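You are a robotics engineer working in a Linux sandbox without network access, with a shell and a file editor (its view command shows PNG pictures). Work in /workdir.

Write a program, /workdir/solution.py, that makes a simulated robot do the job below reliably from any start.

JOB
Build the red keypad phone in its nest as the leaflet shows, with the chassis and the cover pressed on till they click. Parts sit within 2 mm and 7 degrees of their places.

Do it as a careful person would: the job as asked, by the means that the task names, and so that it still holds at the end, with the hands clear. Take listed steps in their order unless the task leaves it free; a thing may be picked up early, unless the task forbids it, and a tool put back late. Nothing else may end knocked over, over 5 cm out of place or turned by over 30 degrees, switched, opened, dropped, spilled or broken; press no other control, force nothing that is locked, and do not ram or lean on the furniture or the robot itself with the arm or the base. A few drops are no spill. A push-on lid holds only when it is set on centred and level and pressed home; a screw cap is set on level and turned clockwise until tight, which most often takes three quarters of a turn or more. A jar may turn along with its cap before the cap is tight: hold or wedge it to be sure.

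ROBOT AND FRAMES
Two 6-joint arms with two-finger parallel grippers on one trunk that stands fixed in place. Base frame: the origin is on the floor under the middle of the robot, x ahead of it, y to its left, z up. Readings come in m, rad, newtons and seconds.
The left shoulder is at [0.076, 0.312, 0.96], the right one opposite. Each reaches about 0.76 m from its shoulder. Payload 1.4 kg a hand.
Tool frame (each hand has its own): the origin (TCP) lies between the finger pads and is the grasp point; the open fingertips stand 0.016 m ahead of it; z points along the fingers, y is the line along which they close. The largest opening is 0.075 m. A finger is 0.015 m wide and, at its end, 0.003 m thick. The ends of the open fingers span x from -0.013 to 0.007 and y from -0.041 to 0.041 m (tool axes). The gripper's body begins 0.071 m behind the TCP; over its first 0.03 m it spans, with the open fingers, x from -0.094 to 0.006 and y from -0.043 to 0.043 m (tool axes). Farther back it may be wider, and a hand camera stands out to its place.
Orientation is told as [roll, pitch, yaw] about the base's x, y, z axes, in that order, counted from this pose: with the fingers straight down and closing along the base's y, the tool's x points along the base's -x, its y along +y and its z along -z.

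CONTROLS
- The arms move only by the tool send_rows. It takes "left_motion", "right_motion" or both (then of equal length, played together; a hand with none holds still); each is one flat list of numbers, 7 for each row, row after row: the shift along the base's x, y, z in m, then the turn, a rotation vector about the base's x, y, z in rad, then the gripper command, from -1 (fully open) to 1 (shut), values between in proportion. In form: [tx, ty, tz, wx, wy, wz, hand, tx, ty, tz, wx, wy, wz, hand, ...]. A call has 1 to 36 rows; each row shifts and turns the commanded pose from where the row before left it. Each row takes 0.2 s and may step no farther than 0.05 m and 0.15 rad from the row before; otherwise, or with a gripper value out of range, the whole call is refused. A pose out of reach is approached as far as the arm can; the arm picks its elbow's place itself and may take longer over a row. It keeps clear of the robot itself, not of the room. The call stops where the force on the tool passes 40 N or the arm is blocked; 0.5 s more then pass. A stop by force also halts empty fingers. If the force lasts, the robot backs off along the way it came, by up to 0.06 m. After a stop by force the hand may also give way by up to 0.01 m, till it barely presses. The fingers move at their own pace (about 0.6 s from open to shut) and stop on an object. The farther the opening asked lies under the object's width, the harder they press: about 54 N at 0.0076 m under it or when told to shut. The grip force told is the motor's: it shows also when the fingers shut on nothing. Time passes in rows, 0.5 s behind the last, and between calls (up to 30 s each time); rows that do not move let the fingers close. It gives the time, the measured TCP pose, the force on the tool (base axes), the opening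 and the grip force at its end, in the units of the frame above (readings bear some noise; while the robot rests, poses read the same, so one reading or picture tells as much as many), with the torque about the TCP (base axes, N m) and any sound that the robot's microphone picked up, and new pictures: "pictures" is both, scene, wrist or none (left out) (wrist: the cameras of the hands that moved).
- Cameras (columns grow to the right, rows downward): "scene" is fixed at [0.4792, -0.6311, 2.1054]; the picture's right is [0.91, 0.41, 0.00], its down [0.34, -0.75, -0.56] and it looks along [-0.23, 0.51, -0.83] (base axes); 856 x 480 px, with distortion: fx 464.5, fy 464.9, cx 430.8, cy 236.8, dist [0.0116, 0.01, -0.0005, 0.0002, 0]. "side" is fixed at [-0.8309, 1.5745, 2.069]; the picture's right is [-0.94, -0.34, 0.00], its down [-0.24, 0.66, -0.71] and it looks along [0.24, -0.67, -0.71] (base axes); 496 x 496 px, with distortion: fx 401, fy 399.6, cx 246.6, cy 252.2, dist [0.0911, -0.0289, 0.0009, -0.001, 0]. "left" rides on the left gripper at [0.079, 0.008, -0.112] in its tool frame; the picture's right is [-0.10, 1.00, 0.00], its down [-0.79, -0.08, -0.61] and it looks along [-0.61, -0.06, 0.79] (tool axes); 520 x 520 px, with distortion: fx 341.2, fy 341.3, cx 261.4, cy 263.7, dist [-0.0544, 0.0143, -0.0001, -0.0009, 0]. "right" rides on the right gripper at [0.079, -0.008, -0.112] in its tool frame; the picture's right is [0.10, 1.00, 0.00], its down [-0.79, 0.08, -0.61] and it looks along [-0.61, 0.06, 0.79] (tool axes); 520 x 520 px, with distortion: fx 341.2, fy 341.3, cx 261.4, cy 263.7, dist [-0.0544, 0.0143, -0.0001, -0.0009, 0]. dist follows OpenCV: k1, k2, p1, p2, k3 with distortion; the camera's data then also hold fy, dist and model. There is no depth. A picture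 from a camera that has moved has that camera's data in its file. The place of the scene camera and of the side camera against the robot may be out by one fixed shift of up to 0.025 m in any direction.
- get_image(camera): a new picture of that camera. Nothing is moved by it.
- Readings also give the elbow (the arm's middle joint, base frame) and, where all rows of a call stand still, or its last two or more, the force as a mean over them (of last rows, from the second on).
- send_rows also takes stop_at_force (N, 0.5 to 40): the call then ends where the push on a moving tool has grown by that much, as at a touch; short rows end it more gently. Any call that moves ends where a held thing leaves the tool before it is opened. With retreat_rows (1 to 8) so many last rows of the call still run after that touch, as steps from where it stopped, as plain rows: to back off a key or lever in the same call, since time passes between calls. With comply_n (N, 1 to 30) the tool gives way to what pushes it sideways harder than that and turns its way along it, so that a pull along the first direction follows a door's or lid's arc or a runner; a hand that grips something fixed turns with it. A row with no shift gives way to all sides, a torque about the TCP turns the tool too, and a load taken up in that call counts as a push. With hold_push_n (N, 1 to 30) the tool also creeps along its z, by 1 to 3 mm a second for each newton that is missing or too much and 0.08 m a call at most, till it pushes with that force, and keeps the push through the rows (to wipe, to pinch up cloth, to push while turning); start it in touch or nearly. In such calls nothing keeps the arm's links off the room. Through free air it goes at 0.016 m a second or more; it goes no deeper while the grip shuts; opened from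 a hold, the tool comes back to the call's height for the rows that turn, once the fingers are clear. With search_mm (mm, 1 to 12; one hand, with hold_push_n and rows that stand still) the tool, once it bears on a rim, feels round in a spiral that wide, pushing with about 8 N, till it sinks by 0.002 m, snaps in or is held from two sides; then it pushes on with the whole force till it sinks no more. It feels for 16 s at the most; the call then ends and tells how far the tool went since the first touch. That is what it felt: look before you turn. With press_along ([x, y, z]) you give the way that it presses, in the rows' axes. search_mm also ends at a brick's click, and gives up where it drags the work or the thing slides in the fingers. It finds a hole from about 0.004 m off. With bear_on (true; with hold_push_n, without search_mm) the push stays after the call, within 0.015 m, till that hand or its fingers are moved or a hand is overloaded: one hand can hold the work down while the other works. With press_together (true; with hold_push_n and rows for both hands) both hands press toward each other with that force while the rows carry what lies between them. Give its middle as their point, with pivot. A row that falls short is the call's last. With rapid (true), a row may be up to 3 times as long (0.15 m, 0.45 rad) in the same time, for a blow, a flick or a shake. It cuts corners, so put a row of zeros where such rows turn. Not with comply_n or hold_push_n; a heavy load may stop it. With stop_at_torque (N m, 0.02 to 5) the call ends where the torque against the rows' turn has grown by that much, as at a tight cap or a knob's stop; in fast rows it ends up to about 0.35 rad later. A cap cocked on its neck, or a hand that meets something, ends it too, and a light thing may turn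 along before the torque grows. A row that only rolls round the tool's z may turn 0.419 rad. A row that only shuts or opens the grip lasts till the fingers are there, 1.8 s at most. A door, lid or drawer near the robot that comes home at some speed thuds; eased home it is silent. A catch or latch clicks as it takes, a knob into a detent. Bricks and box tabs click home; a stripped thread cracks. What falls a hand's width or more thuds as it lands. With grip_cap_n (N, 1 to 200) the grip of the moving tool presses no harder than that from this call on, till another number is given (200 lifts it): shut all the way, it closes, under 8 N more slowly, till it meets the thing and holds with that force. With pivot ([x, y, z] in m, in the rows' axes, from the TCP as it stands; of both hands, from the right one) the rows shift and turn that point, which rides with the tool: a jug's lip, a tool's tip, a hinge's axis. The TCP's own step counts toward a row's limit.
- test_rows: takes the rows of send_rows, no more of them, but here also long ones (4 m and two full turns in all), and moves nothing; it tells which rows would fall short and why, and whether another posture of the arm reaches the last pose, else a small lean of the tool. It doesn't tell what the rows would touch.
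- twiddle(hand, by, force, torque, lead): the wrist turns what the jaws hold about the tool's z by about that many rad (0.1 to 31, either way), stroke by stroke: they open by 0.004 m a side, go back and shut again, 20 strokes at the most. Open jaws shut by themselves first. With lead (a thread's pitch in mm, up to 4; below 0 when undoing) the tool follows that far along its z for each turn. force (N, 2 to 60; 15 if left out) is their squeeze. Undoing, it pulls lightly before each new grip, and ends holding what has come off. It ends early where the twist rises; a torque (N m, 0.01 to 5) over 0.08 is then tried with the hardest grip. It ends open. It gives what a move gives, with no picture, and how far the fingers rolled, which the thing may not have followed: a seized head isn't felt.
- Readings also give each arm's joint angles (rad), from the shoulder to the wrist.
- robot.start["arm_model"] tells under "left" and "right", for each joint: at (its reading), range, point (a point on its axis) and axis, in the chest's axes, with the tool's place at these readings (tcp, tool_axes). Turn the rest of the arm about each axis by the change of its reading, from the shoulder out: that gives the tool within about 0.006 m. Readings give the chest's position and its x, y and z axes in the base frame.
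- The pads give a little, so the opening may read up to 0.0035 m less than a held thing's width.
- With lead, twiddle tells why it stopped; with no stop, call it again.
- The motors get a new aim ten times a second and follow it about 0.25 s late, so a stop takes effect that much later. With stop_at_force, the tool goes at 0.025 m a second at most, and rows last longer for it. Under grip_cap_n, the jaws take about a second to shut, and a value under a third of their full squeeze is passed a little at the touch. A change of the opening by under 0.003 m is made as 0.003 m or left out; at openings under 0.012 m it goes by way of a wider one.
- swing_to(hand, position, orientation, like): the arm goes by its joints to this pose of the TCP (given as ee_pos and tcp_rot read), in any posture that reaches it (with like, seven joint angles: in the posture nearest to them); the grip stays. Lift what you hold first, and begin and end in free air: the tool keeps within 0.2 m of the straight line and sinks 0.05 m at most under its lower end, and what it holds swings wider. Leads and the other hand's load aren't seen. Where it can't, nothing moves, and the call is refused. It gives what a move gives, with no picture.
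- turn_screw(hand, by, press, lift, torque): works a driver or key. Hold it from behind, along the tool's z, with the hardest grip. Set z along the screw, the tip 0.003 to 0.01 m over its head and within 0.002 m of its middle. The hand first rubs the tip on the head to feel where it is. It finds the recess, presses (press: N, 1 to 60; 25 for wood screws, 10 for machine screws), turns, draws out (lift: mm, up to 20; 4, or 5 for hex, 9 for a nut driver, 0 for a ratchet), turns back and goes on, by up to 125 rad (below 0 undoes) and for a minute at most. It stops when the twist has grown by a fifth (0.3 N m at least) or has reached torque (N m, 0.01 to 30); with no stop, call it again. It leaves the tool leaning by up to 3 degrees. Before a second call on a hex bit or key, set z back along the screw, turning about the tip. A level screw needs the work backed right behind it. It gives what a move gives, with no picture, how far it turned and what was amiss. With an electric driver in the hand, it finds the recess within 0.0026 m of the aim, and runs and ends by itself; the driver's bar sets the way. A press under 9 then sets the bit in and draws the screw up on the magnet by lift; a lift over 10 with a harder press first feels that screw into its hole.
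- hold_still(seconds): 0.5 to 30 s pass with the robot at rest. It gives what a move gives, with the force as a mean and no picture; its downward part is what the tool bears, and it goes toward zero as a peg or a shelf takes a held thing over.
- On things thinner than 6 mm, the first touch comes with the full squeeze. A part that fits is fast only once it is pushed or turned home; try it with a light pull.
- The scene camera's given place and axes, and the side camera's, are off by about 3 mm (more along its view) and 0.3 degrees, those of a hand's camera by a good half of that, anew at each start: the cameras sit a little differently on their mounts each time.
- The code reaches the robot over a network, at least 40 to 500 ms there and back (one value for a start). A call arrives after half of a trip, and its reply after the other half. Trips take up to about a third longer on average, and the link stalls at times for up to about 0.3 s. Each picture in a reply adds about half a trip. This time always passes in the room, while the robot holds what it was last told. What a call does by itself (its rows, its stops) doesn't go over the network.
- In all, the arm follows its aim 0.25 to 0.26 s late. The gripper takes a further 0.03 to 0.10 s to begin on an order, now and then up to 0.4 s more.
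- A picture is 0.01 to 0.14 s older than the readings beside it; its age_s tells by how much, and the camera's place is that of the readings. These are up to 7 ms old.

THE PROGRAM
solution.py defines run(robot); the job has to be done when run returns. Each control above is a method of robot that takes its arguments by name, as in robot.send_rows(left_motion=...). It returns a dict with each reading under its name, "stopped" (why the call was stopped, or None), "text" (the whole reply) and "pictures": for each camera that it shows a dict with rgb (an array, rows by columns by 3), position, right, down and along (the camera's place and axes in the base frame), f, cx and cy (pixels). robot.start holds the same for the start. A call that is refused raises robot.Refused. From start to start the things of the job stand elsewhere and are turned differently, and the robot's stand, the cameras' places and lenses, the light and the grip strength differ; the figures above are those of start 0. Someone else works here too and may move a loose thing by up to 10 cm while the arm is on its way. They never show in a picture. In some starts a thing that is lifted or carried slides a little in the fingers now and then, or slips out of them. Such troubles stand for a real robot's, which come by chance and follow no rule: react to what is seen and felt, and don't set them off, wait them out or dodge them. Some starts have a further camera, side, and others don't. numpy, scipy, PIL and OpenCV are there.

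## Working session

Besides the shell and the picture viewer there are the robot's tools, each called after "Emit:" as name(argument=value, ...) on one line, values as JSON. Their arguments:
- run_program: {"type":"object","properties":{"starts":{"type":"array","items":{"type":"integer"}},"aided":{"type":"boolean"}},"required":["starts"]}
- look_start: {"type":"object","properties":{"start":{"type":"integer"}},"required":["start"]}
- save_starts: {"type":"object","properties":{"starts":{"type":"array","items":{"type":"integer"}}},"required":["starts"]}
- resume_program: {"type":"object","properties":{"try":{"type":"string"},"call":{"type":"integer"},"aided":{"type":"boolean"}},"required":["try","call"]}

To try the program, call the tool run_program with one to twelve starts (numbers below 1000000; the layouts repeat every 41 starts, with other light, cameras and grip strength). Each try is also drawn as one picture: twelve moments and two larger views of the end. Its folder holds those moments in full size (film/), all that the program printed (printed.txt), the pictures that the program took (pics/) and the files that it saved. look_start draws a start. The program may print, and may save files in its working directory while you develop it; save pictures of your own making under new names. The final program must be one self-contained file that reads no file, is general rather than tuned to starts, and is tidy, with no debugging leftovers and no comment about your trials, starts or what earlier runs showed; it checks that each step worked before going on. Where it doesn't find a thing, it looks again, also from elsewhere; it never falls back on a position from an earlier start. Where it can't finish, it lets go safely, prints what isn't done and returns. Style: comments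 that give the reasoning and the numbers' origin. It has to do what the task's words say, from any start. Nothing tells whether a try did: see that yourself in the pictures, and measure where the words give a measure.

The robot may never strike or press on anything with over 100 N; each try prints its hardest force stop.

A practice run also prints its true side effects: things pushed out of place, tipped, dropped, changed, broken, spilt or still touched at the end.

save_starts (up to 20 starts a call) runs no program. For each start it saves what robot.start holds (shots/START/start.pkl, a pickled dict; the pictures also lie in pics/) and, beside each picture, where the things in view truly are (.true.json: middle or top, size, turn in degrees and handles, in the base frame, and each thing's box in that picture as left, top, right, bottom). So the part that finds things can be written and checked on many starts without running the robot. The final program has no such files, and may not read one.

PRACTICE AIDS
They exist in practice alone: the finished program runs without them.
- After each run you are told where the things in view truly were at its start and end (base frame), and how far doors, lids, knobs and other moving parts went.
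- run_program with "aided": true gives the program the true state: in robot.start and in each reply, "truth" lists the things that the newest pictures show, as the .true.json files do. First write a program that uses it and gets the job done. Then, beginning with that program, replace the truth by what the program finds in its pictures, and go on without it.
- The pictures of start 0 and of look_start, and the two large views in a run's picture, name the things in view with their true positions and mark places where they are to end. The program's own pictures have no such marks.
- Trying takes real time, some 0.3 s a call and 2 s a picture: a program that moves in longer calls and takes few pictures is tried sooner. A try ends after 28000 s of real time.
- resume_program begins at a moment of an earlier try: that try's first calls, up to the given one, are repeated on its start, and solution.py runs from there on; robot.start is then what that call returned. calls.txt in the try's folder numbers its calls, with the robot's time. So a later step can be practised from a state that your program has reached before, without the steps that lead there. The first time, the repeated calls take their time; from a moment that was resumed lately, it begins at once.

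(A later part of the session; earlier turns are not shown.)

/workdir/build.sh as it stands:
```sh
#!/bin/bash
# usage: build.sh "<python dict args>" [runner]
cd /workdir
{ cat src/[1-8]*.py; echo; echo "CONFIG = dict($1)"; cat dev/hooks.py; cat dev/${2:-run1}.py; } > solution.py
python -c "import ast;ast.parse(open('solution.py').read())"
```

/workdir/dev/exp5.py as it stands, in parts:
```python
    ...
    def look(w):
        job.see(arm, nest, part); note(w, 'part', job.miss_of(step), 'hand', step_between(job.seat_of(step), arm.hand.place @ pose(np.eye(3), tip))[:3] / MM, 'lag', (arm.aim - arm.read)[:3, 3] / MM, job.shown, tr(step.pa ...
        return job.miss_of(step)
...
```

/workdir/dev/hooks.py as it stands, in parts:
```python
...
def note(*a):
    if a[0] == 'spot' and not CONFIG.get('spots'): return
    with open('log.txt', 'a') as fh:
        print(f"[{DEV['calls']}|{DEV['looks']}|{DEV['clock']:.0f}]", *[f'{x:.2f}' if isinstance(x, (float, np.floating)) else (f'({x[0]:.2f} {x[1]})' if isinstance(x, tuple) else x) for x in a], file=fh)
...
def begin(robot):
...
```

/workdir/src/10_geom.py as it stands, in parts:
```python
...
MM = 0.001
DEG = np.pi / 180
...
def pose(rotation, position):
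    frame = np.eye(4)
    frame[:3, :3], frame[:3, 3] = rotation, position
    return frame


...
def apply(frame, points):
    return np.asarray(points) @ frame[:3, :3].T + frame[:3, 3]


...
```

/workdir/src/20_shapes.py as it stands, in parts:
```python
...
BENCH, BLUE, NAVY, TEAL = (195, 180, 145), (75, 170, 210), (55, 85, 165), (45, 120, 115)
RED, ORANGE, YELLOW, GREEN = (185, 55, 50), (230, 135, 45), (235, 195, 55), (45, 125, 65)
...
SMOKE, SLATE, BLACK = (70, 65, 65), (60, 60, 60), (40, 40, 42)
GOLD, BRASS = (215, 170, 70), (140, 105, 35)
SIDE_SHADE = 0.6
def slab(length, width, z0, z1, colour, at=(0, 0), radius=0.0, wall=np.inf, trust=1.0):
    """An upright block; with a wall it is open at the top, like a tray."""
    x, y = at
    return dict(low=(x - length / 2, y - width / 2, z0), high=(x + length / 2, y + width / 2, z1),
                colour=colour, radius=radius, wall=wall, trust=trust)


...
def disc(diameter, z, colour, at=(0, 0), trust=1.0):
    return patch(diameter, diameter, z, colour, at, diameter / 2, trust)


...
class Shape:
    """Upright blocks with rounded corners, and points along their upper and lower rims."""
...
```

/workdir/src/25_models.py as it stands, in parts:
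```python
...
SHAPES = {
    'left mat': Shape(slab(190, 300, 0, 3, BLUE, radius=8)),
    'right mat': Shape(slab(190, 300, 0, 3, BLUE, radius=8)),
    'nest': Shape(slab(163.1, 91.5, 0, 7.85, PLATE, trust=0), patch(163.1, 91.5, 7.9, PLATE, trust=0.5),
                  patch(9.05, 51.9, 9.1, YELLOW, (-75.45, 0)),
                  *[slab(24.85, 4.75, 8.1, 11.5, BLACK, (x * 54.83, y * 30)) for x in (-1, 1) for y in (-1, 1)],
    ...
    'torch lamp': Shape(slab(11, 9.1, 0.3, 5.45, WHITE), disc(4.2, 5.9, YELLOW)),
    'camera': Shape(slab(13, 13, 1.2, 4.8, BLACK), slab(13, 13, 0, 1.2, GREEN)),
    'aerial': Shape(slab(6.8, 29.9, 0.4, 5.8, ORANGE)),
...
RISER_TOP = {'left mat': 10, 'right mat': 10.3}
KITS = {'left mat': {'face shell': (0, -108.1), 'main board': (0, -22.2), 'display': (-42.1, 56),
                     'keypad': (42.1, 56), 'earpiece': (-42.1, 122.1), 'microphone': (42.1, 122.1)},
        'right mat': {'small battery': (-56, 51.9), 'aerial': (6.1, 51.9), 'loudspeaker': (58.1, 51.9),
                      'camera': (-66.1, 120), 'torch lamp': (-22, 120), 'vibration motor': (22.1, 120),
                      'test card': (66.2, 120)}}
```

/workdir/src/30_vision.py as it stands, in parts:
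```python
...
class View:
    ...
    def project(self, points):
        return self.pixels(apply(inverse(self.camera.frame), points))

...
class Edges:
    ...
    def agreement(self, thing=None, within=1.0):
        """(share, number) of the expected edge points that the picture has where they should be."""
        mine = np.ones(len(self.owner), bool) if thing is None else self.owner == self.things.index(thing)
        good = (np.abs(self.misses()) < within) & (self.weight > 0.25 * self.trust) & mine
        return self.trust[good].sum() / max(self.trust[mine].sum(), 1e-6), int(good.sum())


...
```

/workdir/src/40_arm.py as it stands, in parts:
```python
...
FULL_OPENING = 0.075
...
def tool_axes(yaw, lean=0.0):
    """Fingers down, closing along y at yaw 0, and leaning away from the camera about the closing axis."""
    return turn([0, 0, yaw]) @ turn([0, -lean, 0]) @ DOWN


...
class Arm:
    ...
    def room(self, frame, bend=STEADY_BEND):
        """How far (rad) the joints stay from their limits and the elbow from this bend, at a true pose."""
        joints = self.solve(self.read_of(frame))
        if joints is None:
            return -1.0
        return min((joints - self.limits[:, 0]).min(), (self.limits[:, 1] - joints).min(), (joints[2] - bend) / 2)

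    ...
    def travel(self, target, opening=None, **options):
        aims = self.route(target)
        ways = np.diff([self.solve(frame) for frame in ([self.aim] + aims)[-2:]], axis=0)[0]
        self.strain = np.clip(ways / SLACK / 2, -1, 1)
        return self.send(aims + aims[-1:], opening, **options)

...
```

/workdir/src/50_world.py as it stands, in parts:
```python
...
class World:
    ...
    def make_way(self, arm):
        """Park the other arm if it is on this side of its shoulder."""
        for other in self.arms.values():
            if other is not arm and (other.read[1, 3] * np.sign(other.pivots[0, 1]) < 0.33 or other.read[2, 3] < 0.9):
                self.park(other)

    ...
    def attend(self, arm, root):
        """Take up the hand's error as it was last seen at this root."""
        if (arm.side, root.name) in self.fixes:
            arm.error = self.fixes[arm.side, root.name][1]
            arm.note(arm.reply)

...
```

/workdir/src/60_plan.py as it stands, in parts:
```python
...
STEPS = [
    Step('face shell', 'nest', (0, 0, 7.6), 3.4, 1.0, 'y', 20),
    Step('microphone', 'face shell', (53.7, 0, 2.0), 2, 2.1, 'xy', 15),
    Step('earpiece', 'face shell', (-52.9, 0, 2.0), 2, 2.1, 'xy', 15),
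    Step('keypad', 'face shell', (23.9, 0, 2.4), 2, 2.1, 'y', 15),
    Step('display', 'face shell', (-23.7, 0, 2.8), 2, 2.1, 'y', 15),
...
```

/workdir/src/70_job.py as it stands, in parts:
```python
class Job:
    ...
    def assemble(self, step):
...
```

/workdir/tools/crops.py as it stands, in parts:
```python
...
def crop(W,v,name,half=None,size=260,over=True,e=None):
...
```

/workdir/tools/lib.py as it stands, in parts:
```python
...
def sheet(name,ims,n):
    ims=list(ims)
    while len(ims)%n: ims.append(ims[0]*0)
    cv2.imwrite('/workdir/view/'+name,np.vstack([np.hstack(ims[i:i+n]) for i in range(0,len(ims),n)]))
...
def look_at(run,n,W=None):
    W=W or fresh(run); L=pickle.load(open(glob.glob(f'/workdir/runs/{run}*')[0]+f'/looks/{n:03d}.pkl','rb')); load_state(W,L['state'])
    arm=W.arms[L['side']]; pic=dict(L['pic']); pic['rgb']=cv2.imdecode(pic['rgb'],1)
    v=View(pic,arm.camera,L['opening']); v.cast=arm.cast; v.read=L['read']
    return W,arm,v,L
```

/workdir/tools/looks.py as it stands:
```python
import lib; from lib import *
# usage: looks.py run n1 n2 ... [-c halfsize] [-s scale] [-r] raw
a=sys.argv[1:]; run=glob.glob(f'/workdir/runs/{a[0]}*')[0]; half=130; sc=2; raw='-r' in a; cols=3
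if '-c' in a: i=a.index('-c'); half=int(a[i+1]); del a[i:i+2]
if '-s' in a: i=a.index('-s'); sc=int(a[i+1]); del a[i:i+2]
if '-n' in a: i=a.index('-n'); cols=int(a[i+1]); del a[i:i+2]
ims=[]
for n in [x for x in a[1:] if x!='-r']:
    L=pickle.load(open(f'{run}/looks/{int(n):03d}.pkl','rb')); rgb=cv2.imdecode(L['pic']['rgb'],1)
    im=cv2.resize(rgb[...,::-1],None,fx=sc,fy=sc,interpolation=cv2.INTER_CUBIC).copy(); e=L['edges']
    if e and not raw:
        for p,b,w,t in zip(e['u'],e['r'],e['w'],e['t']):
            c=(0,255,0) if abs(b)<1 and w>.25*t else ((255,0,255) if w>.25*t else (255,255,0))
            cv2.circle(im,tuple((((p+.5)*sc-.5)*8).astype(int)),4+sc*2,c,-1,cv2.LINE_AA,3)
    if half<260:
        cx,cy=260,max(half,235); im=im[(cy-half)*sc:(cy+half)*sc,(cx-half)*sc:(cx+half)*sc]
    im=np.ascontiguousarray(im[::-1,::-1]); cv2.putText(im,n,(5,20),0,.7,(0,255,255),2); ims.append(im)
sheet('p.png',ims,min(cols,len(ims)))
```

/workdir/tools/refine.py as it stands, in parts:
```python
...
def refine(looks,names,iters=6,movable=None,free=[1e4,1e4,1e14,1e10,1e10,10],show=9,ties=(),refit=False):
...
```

```bash
cd /workdir; cat tools/r3.py; cat tools/refine.py | head -80; grep -h -B3 -A1 "left the tool" runs/015*/log.txt | cut -c1-200; grep -h "=== step" runs/015*/log.txt
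```

```text
import refine as RF; from refine import *
import crops
orig=RF.look_at
IN=['vibration motor','torch lamp','camera','aerial','loudspeaker','small battery']
def la(run,n):
    W,arm,v,L=orig(run,n)
    if run=='022':
        for st in STEPS:
            if st.part in IN: W[st.part].put(flat_pose(*np.array([*st.seat[:2],7.3])*MM),(.7,.7,.05,.01,.01,1),W['chassis'])
        W['test card'].put(nudged(flat_pose(-.0037,.002,.0122),np.array([0,0,0,6,0,3])*UNITS),(1,1,1,4,4,3),W['chassis'])
    return W,arm,v,L
RF.look_at=la
if __name__=='__main__':
  refine([('022',n) for n in range(182,196)],IN,iters=8,movable=IN+['chassis','test card'],free=[1e4,1e4,1e4,1e2,1e2,10],refit=True)
  ims=[]
  for name in ['camera','vibration motor','loudspeaker','test card']:
    for i in (0,2,3,7,9,10):
        run,W,arm,v,tr=refine.data[i]; ims.append(crops.crop(W,v,name,size=300))
  sheet('p.png',ims,6)
import lib; from lib import *
def blocks_of(sh):
    out=[]
    for i in range(len(sh.low)):
        tr=sh.trust[sh.block==i]
        out.append(dict(low=sh.low[i]/MM,high=sh.high[i]/MM,colour=sh.colour[i] if i<len(sh.colour) else None,radius=sh.radius[i]/MM,wall=sh.wall[i]/MM,trust=float(tr.max()) if len(tr) else 0))
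    return out
def refine(looks,names,iters=6,movable=None,free=[1e4,1e4,1e14,1e10,1e10,10],show=9,ties=(),refit=False):
    data=[]
    for run,n in looks:
        W,arm,v,L=look_at(run,n)
        if L['edges'] is None: continue
        if refit:
            arm.learn_error(v.read)
            if not W.fix(arm,W[L['root']],v,.1): continue
        root=W[L['root']]; data.append((run,W,arm,v,[t for t in W.known if root in t.chain()]))
    B={n:blocks_of(SHAPES[n]) for n in names}; P={n:np.zeros((len(B[n]),6)) for n in names}
    place={}
    for run,W,arm,v,tr in data:
        for t in tr:
            if t.name in (names if movable is None else movable): place.setdefault((run,t.name),t.place)
    col={}; k=0
    for n in names: col[n]=k; k+=6*len(B[n])
    for key in place: col[key]=k; k+=6
    for i in range(len(data)): col[i]=k; k+=6
    for it in range(iters):
        shapes={}
        for n in names:
            bl=[]
            for b,p in zip(B[n],P[n]):
                flat=b['high'][2]-b['low'][2]<.1
                bl.append({**b,'low':b['low']+[p[0]-p[2],p[1]-p[3],p[4] if flat else p[5]],'high':b['high']+[p[0]+p[2],p[1]+p[3],p[4]],'radius':max(0,min(b['radius'],*((b['high']-b['low'])[:2]/2+p[2:4])))})
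            shapes[n]=Shape(*bl)
        H=np.zeros((k,k)); g=np.zeros(k); rs=[]
        for i,(run,W,arm,v,tr) in enumerate(data):
            for n in names: W[n].shape=shapes[n]
            mov=[t for t in tr if (run,t.name) in place]
            for t in mov: t.place=place[run,t.name]
            e=Edges(v,W.known,tr); e.search(3 if it<2 else 2); r=e.misses(); w=e.weight/(1+(r/(1 if it<2 else .6))**2)**2*9
            J=np.zeros((len(r),k)); S=e.slopes([arm.hand]+mov); J[:,col[i]:col[i]+6]=S[:,:6]
            for j,t in enumerate(mov): J[:,col[run,t.name]:col[run,t.name]+6]=S[:,6+6*j:12+6*j]
            for t in tr:
                if t.name not in names: continue
                m=np.nonzero(e.owner==W.known.index(t))[0]; sh=t.shape; bi=sh.block[e.index[m]]; push=e.slopes([t])[m,:3]*MM
                s=(e.local[m,:2]-sh.middle[bi])/((sh.high-sh.low)[bi,:2]/2); top=np.abs(e.local[m,2]-sh.high[bi,2])<1e-6
                for c,val in enumerate([push[:,0],push[:,1],push[:,0]*s[:,0],push[:,1]*s[:,1],push[:,2]*top,push[:,2]*~top]): J[m,col[t.name]+6*bi+c]=val
            u=np.nonzero(np.abs(J).sum(0))[0]; Ju=J[:,u]; H[np.ix_(u,u)]+=Ju.T@(Ju*w[:,None]); g[u]+=Ju.T@(w*r); rs.append(np.sqrt((w*r*r).sum()/w.sum()))
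        f=np.ones(k)*1e2; off=np.zeros(k)
        for n in names:
            pr=np.tile([1,1,2,2,1,1.],(len(B[n]),1)); pr[0,:2]=1e4; pr[0,2:5]=1e4 if movable is not None and n!='nest' else pr[0,2:5]; f[col[n]:col[n]+pr.size]=pr.ravel(); off[col[n]:col[n]+pr.size]=P[n].ravel()
        for key in place: f[col[key]:col[key]+6]=free
        for n,i,j,sg in ties:
            for c in range(6):
                if sg[c]==0: continue
                a,b=col[n]+6*i+c,col[n]+6*j+c; H[a,a]+=1e4; H[b,b]+=1e4; H[a,b]-=1e4*sg[c]; H[b,a]-=1e4*sg[c]; r=off[a]-sg[c]*off[b]; g[a]+=1e4*r; g[b]-=1e4*r*sg[c]
        H+=np.diag(f); d=-np.linalg.solve(H,g+f*off); C=np.sqrt(np.diag(np.linalg.inv(H)))
        for n in names: P[n]+=d[col[n]:col[n]+P[n].size].reshape(-1,6)
        for key in place: place[key]=nudged(place[key],d[col[key]:col[key]+6])
        for i,(run,W,arm,v,tr) in enumerate(data): arm.hand.place=nudged(arm.hand.place,d[col[i]:col[i]+6])
    print('rms',np.mean(rs)); refine.data=data
    for key in place: print(key,step_between(flat_pose(0,0,0),place[key])/UNITS,C[col[key]+2]/MM)
    for n in names:
        print(n,*[f'| {r}: {step_between(flat_pose(0,0,0),place[r,m])[[0,1,5]]/[MM,MM,DEG]}' for r,m in place if m==n])
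        for j,(b,p) in enumerate(list(zip(B[n],P[n]))[:show]):
            c=C[col[n]+6*j:][:6]; sz=(b['high']-b['low'])[:2]+2*p[2:4]; at=(b['high']+b['low'])[:2]/2+p[:2]
            print(f"    {sz[0]:.2f} x {sz[1]:.2f} at ({at[0]:.2f},{at[1]:.2f}) top {b['high'][2]+p[4]:.2f}±{c[4]:.2f}", f"low {b['low'][2]+p[5]:.2f}±{c[5]:.2f}" if b['high'][2]-b['low'][2]>.1 else '')
if __name__=='__main__':
    refine([('013',n) for n in range(7,25)]+[('012',n) for n in(8,9,22,23,24,40,41,42)],list(KITS['left mat']))
    refine([('013',n) for n in range(25,34)]+[('014',n) for n in range(7,26)],list(KITS['right mat']))grep: runs/015*/log.txt: No such file or directory
grep: runs/015*/log.txt: No such file or directory
```

```bash
cd /workdir; cat > dev/exp6.py <<'E'
def photos(job, root, spots, side, base=25):
    world = job.world; arm = world.arms[side]; world.make_way(arm); world.attend(arm, root)
    for yaw, lean, x, y, h in spots:
        target = pose(tool_axes(yaw * DEG, lean * DEG), apply(root.frame, np.array([x, y, base + h]) * MM))
        if arm.room(target, 0.4) < 0.05: note('skip', yaw, lean); continue
        arm.travel(target, FULL_OPENING); e = world.look(arm, root); note('view', side, yaw, lean, e and e.agreement())
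def run(robot):
    job, index = begin(robot)
    world = job.world; nest = world['nest']
    S = [(0, 0, -35, 0, 22), (0, 0, 30, 0, 22), (80, 0, 20, 0, 22), (80, -15, -35, 0, 25), (-80, 0, -20, 0, 22), (-80, -15, 30, 0, 25), (0, -20, -20, 0, 25), (0, 25, 20, 0, 22), (45, 0, -30, 0, 40), (-45, 0, 0, 0, 40)]
    photos(job, nest, S, 'left')
    job.assemble(STEPS[5])
    photos(job, nest, S[:8], 'left')
    photos(job, world['left mat'], [(0, 0, 0, -100, 40), (0, 0, 0, -20, 40), (0, 0, 0, 60, 40), (60, 0, 0, 60, 40), (-60, 0, 0, 60, 40), (60, 0, 0, -60, 40)], 'left')
    photos(job, world['right mat'], [(y, l, x, 120, 18) for x in (-50, 35) for y, l in ((0, 0), (70, 0), (-70, 0), (0, -20), (0, 25))], 'right')
E
./build.sh "resume=('021_start45',5), pecks=3" exp6
```

```text
(no output)
```

Emit:
resume_program(try="021_start45", call=117)

```text
start 45: the program ran to its end; ended at 428 s after 45 calls; force stops 0; side effects: none; picture: runs/026_start45/film.png
truly, at the start (base frame, m): face shell middle [0.263, 0.246, 0.755], turned -92.0 degrees; earpiece middle [0.494, 0.28, 0.752], turned -92.0 degrees; display middle [0.428, 0.283, 0.752], turned -92.0 degrees; keypad middle [0.425, 0.199, 0.752], turned -92.0 degrees; microphone middle [0.491, 0.196, 0.752], turned -92.0 degrees; main board middle [0.349, 0.243, 0.751], turned -92.0 degrees; camera middle [0.441, -0.149, 0.753], turned -88.0 degrees; torch lamp middle [0.443, -0.193, 0.753], turned -88.0 degrees; loudspeaker middle [0.378, -0.276, 0.753], turned -88.0 degrees; vibration motor middle [0.445, -0.237, 0.753], turned -88.0 degrees; small battery middle [0.373, -0.162, 0.753], turned -88.0 degrees; aerial middle [0.376, -0.224, 0.753], turned -88.0 degrees; test card middle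 [0.446, -0.281, 0.75], turned -88.0 degrees; chassis middle [0.239, 0.016, 0.746], turned 28.0 degrees; battery cover middle [0.516, 0.047, 0.744], turned -91.0 degrees; blue parts mat middle [0.324, -0.22, 0.745], turned -88.0 degrees
truly, at the end (base frame, m): face shell middle [0.384, 0.01, 0.753], turned -90.0 degrees; display middle [0.383, 0.034, 0.752], turned -90.0 degrees; keypad middle [0.383, -0.013, 0.752], turned -90.0 degrees; main board middle [0.383, 0.011, 0.756], turned -89.0 degrees; camera middle [0.441, -0.149, 0.753], turned -88.0 degrees; torch lamp middle [0.443, -0.193, 0.753], turned -88.0 degrees; loudspeaker middle [0.378, -0.276, 0.753], turned -88.0 degrees; vibration motor middle [0.445, -0.237, 0.753], turned -88.0 degrees; small battery middle [0.373, -0.162, 0.753], turned -88.0 degrees; aerial middle [0.376, -0.224, 0.753], turned -88.0 degrees; test card middle [0.446, -0.281, 0.75], turned -88.0 degrees; chassis middle [0.239, 0.016, 0.746], turned 28.0 degrees; battery cover middle [0.516, 0.047, 0.744], turned -91.0 degrees; blue parts mat middle [0.324, -0.22, 0.745], turned -88.0 degrees; thumb nut middle [0.269, 0.444, 0.747], turned -90.0 degrees; stop sleeve middle [0.339, 0.454, 0.752], turned -90.0 degrees
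```

```bash
cd /workdir; sed -E 's/ +/ /g' runs/026_start45/log.txt | cut -c1-110 | awk '{printf "%s ; ", $0} END {print ""}' | sed 's/view //g'
```

```text
[118|55|244] left 0 0 (0.86 645) ; [119|56|249] left 0 0 (0.83 644) ; [119|56|249] skip 80 0 ; [120|57|255] left 80 -15 (0.85 653) ; [121|58|262] left -80 0 (0.88 712) ; [121|58|262] skip -80 -15 ; [121|58|262] skip 0 -20 ; [122|59|268] left 0 25 (0.77 608) ; [123|60|275] left 45 0 (0.84 633) ; [124|61|280] left -45 0 (0.89 616) ; [124|61|280] grip left y 0 direct ; [128|64|290] pick main board 1 miss [ 1.0 -0.0 -0.3] (0.93 260) ; [130|65|294] in hand [ 1.1 -0.1 0.5 -0.3 -0.4 0.3] (0.95 232) opening -0.50 10.10 ; [131|66|299] over miss [ 0.7 -0.3 20.9 -0.1 0.2 -0.3] slid [-0.1 -0.1 0.0 -0.3 0.1 -0.0] F [-4.0 4.2 0.1] lag  ; [136|67|304] hover miss [0.9 0.6 3.4 0.3 0.1 0.2] slid [-0.0 -0.1 0.0 -0.1 0.0 0.0] F [ 1.4 -1.8 0.5] lag [-0. ; [137|68|307] down miss [-0.7 -0.5 -0.6 0.0 -0.0 0.1] slid [ 0.0 -0.1 -0.0 -0.1 -0.1 0.0] F [ 2.3 -1.4 1.1] lag ; [140|69|311] left miss [-0.5 -0.7 -0.7 0.3 -0.1 0.7] slid [-0.1 -0.5 -0.3 0.1 -0.1 0.6] F [-0.6 0.6 -1.3] lag  ; [141|70|317] left 0 0 (0.71 475) ; [142|71|322] left 0 0 (0.71 462) ; [142|71|322] skip 80 0 ; [143|72|329] left 80 -15 (0.70 467) ; [144|73|339] left -80 0 (0.70 445) ; [144|73|339] skip -80 -15 ; [144|73|339] skip 0 -20 ; [145|74|347] left 0 25 (0.71 429) ; [146|75|354] left 0 0 (0.95 98) ; [147|76|356] left 0 0 (0.99 72) ; [148|77|358] left 0 0 (1.00 104) ; [149|78|362] left 60 0 (1.00 104) ; [150|79|367] left -60 0 (1.00 102) ; [151|80|373] left 60 0 (1.00 118) ; [153|81|382] right 0 0 (0.98 584) ; [154|82|387] right 70 0 (0.89 464) ; [155|83|394] right -70 0 (0.94 490) ; [156|84|399] right 0 -20 (0.94 688) ; [157|85|404] right 0 25 (0.92 478) ; [158|86|408]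 right 0 0 (0.94 591) ; [159|87|412] right 70 0 (0.91 579) ; [160|88|419] right -70 0 (0.98 585) ; [161|89|424] right 0 -20 (0.94 680) ; [162|90|428] right 0 25 (0.94 563) ; 
```

```bash
cd /workdir; python tools/looks.py 026 55 56 58 70 76 79 81 83 86 -c 200 -s 1 -r -n 3; cp view/p.png view/q.png; cat tools/crops.py; cat > tools/r4.py <<'E'
import refine as RF; from refine import *
IN=['microphone','earpiece','keypad','display']
refine([('026',n) for n in range(55,62)],IN+['face shell'],iters=8,movable=IN+['face shell'],free=[1e4,1e4,1e4,1e2,1e2,10],refit=True,show=3)
refine([('026',n) for n in range(70,75)],['main board'],iters=8,movable=['main board','face shell'],free=[1e4,1e4,1e4,1e2,1e2,10],refit=True)
E
cd tools; OMP_NUM_THREADS=1 python r4.py
```

```text
import lib; from lib import *
def crop(W,v,name,half=None,size=260,over=True,e=None):
    p=W[name]; c=v.project(apply(p.frame,[[0,0,p.shape.high[0,2]/2]]))[0]
    half=half or int(np.hypot(*p.shape.size[:2])*1000*1.15+6); sc=size/(2*half)
    M=np.array([[-sc,0,size/2+sc*c[0]],[0,-sc,size/2+sc*c[1]]])
    im=cv2.warpAffine(v.rgb[...,::-1],M,(size,size),flags=cv2.INTER_CUBIC)
    im=(255*(im/255.)**0.8).astype(np.uint8)
    if over:
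        e=e or Edges(v,W.known,[p]); e.search(2.5); u=v.pixels(e.in_camera())@M[:,:2].T+M[:,2]
        for a,b,w,t in zip(u,e.misses(),e.weight,e.trust):
            cv2.circle(im,tuple((a*8).astype(int)),10,(0,255,0) if abs(b)<.5 and w>.25*t else ((255,0,255) if w>.25*t else (255,255,0)),-1,cv2.LINE_AA,3)
    return im
SETS={'microphone':[('013',7),('013',8),('013',9)],'earpiece':[('013',10),('013',11),('013',12)],'keypad':[('013',13),('013',14),('013',15)],'display':[('013',16),('013',17),('013',18)],
'main board':[('013',19),('013',20),('013',21)],'face shell':[('013',22),('013',23),('013',24)],
'camera':[('013',25),('013',26),('013',27)],'torch lamp':[('014',9),('014',10),('014',11)],'vibration motor':[('014',12),('014',13),('014',14)],'test card':[('014',15),('014',16),('014',17)],
'loudspeaker':[('014',18),('014',19),('014',20)],'aerial':[('014',21),('014',22),('014',23)],'small battery':[('014',24),('014',25),('014',22)]}
if __name__=='__main__':
    ims=[]
    for name in SETS:
        if name.split()[-1][:3] not in sys.argv[1:]: continue
        for run,n in SETS[name]:
            W,arm,v,L=look_at(run,n); ims.append(crop(W,v,name,over='-r' not in sys.argv))
    sheet('p.png',ims,6)
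rms 0.20455609265846744
('026', 'face shell') [ 0.26 -0.19  7.32 -0.56  0.29 -0.17] 0.04066148468299991
('026', 'earpiece') [-53.39   0.66   1.94   1.15   0.57   0.06] 0.16076333955117939
('026', 'microphone') [54.16  0.57  1.22  5.02 -1.13  1.22] 0.09251624433314772
('026', 'display') [-23.32  -0.24   1.91   1.39  -0.47  -0.02] 0.5788647937211402
('026', 'keypad') [23.64 -0.19  2.05  1.04 -0.41  0.07] 0.24865932077392605
microphone | 026: [54.16  0.57  1.22]
    9.01 x 12.90 at (0.00,0.00) top 4.85±0.01 low -0.05±0.14
    5.75 x 5.70 at (-0.55,-0.45) top 6.45±0.09 
earpiece | 026: [-53.39   0.66   0.06]
    9.79 x 18.02 at (-0.00,0.00) top 4.50±0.01 low 0.04±0.15
    7.99 x 15.34 at (0.15,-0.49) top 5.07±0.17 
    1.99 x 2.33 at (0.12,-5.42) top 5.32±0.18 
keypad | 026: [23.64 -0.19  0.07]
    44.00 x 42.00 at (0.00,0.00) top 4.55±0.01 low 0.00±1.00
    43.94 x 41.93 at (-0.08,-0.09) top 4.65±0.25 
    3.65 x 23.86 at (-20.34,0.07) top 4.93±0.25 
display | 026: [-23.32  -0.24  -0.02]
    42.00 x 39.90 at (0.00,0.00) top 5.05±0.01 low 0.00±1.00
    41.66 x 39.86 at (-0.04,-0.05) top 5.09±0.58 
    15.08 x 17.75 at (13.17,0.03) top 5.36±0.58 
face shell | 026: [ 0.26 -0.19 -0.17]
    124.19 x 54.17 at (0.00,0.00) top 4.10±0.01 low 0.87±0.14
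    34.80 x 33.80 at (-23.45,0.00) top 2.12±1.00 
    2.90 x 11.80 at (-53.40,0.00) top 2.12±1.00 
rms 0.2330348276897353
('026', 'face shell') [ 0.05 -0.35  7.48 -1.05  0.66 -0.14] 0.04967388344898316
('026', 'main board') [-0.83 -0.67  6.45  1.37 -0.89  0.64] 0.05827645646856119
main board | 026: [-0.83 -0.67  0.64]
    116.18 x 47.27 at (0.00,0.00) top 1.25±0.01 low 0.30±1.00
    31.97 x 30.01 at (-26.03,-0.02) top 3.65±0.12 
    17.96 x 21.09 at (17.02,-6.68) top 3.35±0.06 
    7.71 x 8.69 at (54.00,-0.23) top 3.02±0.11 
```

View /workdir/view/q.png

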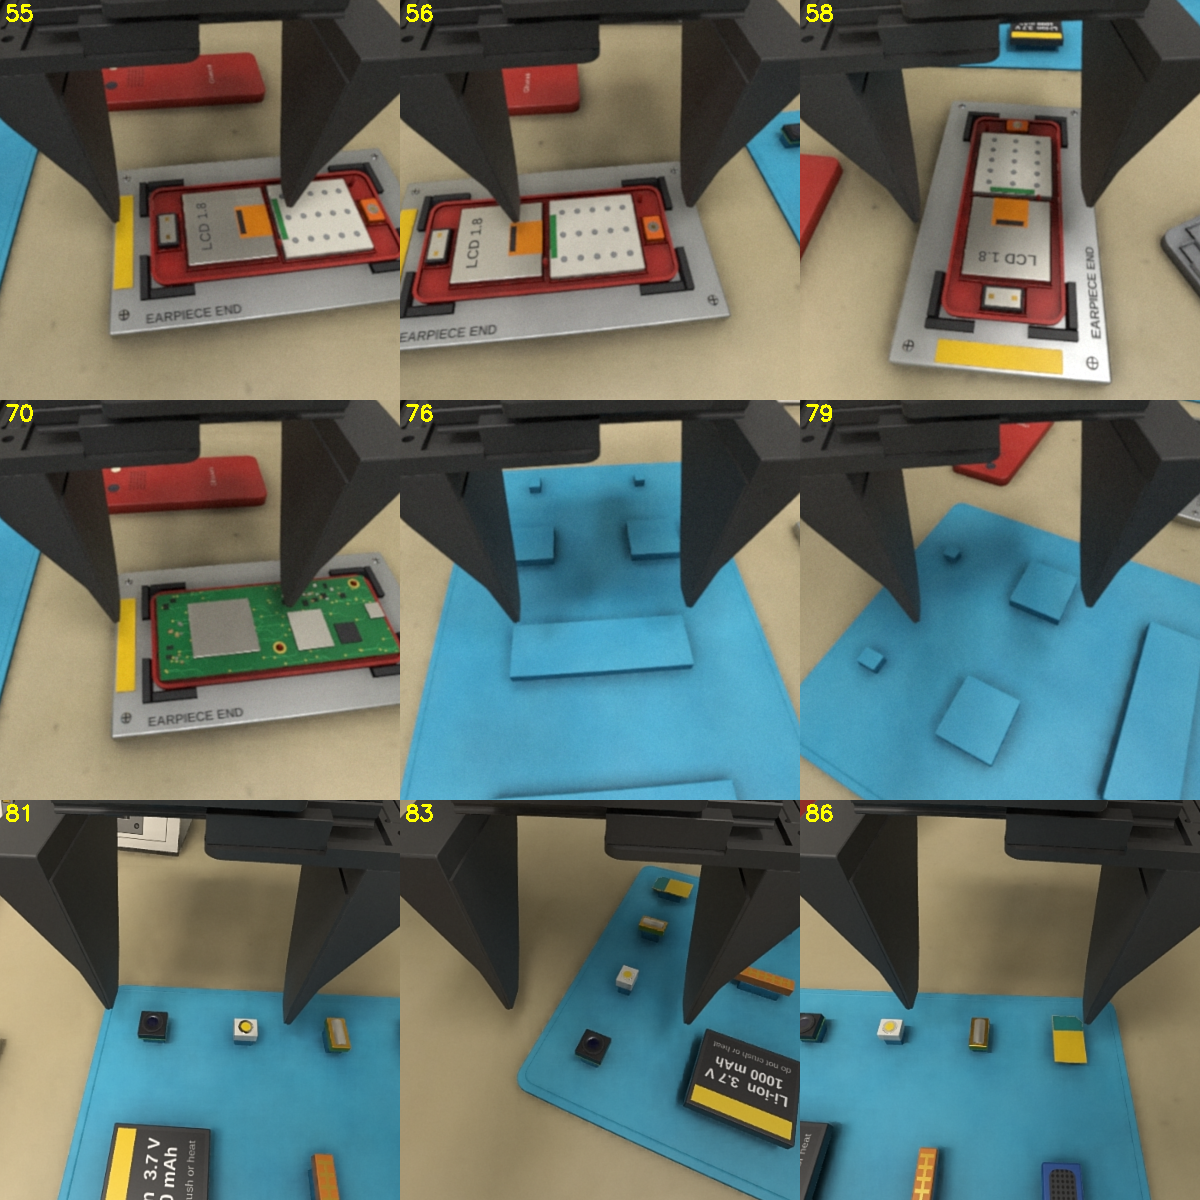

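```bash
cd /workdir; grep "test " runs/022_start45/log.txt | cut -c1-420 | tail -5; grep -h "reply" runs/021_start46/log.txt | head -2 | cut -c1-400; grep -h "reply" runs/021_start7/log.txt | tail -1| cut -c1-400; cat > tools/r5.py <<'E'
import crops; from crops import *
ims=[]
for name,ns in (('camera',(81,82,83,84,85)),('vibration motor',(86,87,88,89,90)),('torch lamp',(81,82,83,84,85))):
    for n in ns[:4]:
        W,arm,v,L=look_at('026',n); ims.append(crop(W,v,name,size=250,over=False))
for n in (76,79):
    W,arm,v,L=look_at('026',n)
    im=cv2.resize(v.rgb[...,::-1],None,fx=2,fy=2).copy()
    for name,spot in KITS['left mat'].items():
        c=np.array([[a,b,0] for a,b in ((-1,-1),(1,-1),(1,1),(-1,1))])*SHAPES[name].size*.3+np.array([*spot,10])*MM
        cv2.polylines(im,[((v.project(apply(W['left mat'].frame,c))+.5)*2).astype(np.int32)],True,(0,0,255),1)
    ims+= [np.ascontiguousarray(cv2.resize(im[80:800,160:880],(500,500))[::-1,::-1])]
a=np.vstack([np.hstack(ims[i:i+4]) for i in (0,4,8)]+[np.hstack(ims[12:])]); cv2.imwrite('/workdir/view/p.png',a)
E
cd tools; python r5.py
```

```text
[438|195|933] test 0.26 0.27 -20 0 ['stopped', 'text', 'every row is in reach', 'truth', 'pictures'] 'every row is in reach'
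[439|195|933] test 0.20 0.10 0 0 ['stopped', 'text', 'every row is in reach', 'truth', 'pictures'] 'every row is in reach'
[440|195|933] test 0.20 0.10 90 0 ['stopped', 'text', 'left hand would fall short', 'truth', 'pictures'] 'left hand would fall short: row 1 (row 1: joint 6 at its end (1 is at the shoulder); short by 0.026 m and 0.279 rad; no clear posture reaches the last pose from here)'
[441|195|933] test 0.20 0.10 -90 0 ['stopped', 'text', 'left hand would fall short', 'truth', 'pictures'] "left hand would fall short: row 1 (row 1: the arm would meet the robot's body; short by 0.029 m and 0.105 rad; no clear posture reaches the last pose from here; it does with the tool turned by [0.0, 0.524, -0.017] rad about the base axes)"
[442|195|933] test 0.90 0.10 0 0 ['stopped', 'text', 'left hand would fall short', 'truth', 'pictures'] 'left hand would fall short: row 1 (row 1: joint 4 at its end (1 is at the shoulder); short by 0.457 m and 0.663 rad; no clear posture reaches the last pose from here)'
[9|6|65]    reply: left hand out of reach, approached as far as the arm can: row 21 (row 21: the arm would meet the robot's body; short by 0.004 m and 0.035 rad)
[171|77|353]    reply: stopped in row 5 (left hand): the held thing left the tool; the commanded pose is now the measured one
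```

View /workdir/view/p.png

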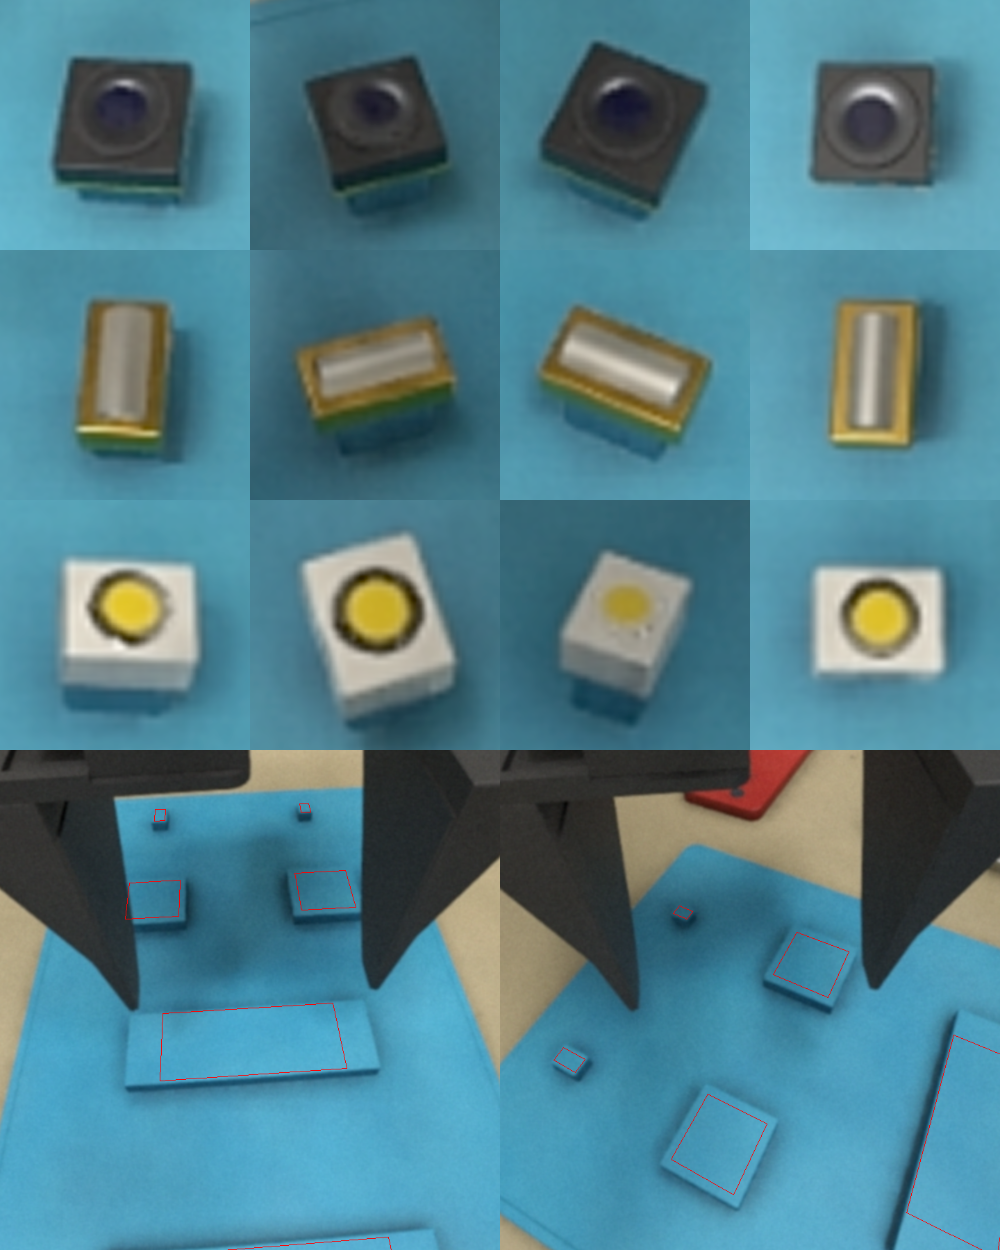

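```bash
cd /workdir; python - <<'E'
import re
p='src/25_models.py'; s=open(p).read()
s=s.replace("""    'left mat': Shape(slab(190, 300, 0, 3, BLUE, radius=8)),
    'right mat': Shape(slab(190, 300, 0, 3, BLUE, radius=8)),
""","")
s=s.replace("""Shape(slab(13, 13, 1.2, 4.8, BLACK), slab(13, 13, 0, 1.2, GREEN)),""","""Shape(slab(13, 13, 1, 4.8, SLATE), slab(13, 13, 0.3, 1, GREEN, trust=0.5), disc(5.3, 5.4, LENS, trust=0.7)),""")
s=s.rstrip('\n')+"""
# A riser is about 0.8 times as long and as wide as its part.
SHAPES.update({mat: Shape(slab(190, 300, 0, 3, BLUE, radius=8),
                          *[slab(*SHAPES[name].size[:2] * 0.8 / MM, 3, RISER_TOP[mat], BLUE, spot, trust=0)
                            for name, spot in kit.items()]) for mat, kit in KITS.items()})
"""
open(p,'w').write(s)
p='src/20_shapes.py'; s=open(p).read()
s=s.replace("GOLD, BRASS = (215, 170, 70), (140, 105, 35)","GOLD, BRASS, LENS = (215, 170, 70), (165, 125, 40), (36, 33, 68)")
open(p,'w').write(s)
E
cat > tools/r4.py <<'E'
import refine as RF; from refine import *
import crops
IN=['camera','vibration motor','torch lamp','test card']
refine([('026',n) for n in range(81,91)]+[('014',n) for n in range(9,18)],IN,iters=8,refit=True)
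ims=[]
for name,ii in (('camera',(0,1,2,3)),('vibration motor',(5,6,7,8))):
    for i in ii:
        run,W,arm,v,tr=refine.data[i]; ims.append(crops.crop(W,v,name,size=250))
sheet('p.png',ims,4)
E
cd tools; OMP_NUM_THREADS=1 python r4.py
```

```text
rms 0.1781183236519763
('026', 'vibration motor') [ 22.15 120.08  10.3   -0.     0.     0.32] 9.999921338511877e-05
('026', 'torch lamp') [-22.   120.05  10.3   -0.    -0.    -0.09] 9.999952214102924e-05
('026', 'camera') [-66.07 120.    10.3   -0.     0.    -0.04] 9.99997466406457e-05
('026', 'test card') [ 66.2  119.85  10.29  -0.01  -0.01  -0.07] 9.999940180961552e-05
('014', 'vibration motor') [ 22.16 120.24  10.     0.     0.    -0.09] 9.99992132171589e-05
('014', 'torch lamp') [-22.06 120.2   10.    -0.    -0.     0.18] 9.999952224510841e-05
('014', 'camera') [-66.14 120.24  10.    -0.     0.     0.09] 9.999974653375e-05
('014', 'test card') [ 66.27 119.99  10.     0.    -0.01   0.2 ] 9.9999401531709e-05
camera | 026: [-66.07 120.    -0.04] | 014: [-66.14 120.24   0.09]
    12.93 x 13.02 at (-0.00,0.00) top 4.88±0.03 low 0.42±0.05
    12.76 x 12.92 at (0.15,0.12) top 0.33±0.16 low 0.30±1.00
    5.58 x 6.06 at (-0.09,-0.45) top 5.68±0.08 
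vibration motor | 026: [ 22.15 120.08   0.32] | 014: [ 22.16 120.24  -0.09]
    8.81 x 15.98 at (0.00,-0.00) top 4.13±0.02 low 2.60±1.00
    8.81 x 15.98 at (-0.00,-0.00) top 4.12±0.02 low 0.43±0.04
    5.22 x 12.47 at (-0.01,0.15) top 4.48±0.02 
torch lamp | 026: [-22.   120.05  -0.09] | 014: [-22.06 120.2    0.18]
    10.93 x 9.03 at (-0.00,0.00) top 5.46±0.02 low 0.28±0.04
    4.42 x 4.37 at (0.02,-0.01) top 5.97±0.03 
test card | 026: [ 66.2  119.85  -0.07] | 014: [ 66.27 119.99   0.2 ]
    15.25 x 24.80 at (-0.00,0.00) top 0.79±0.02 low 0.30±1.00
    15.25 x 16.71 at (0.00,-4.05) top 0.82±0.02 
```

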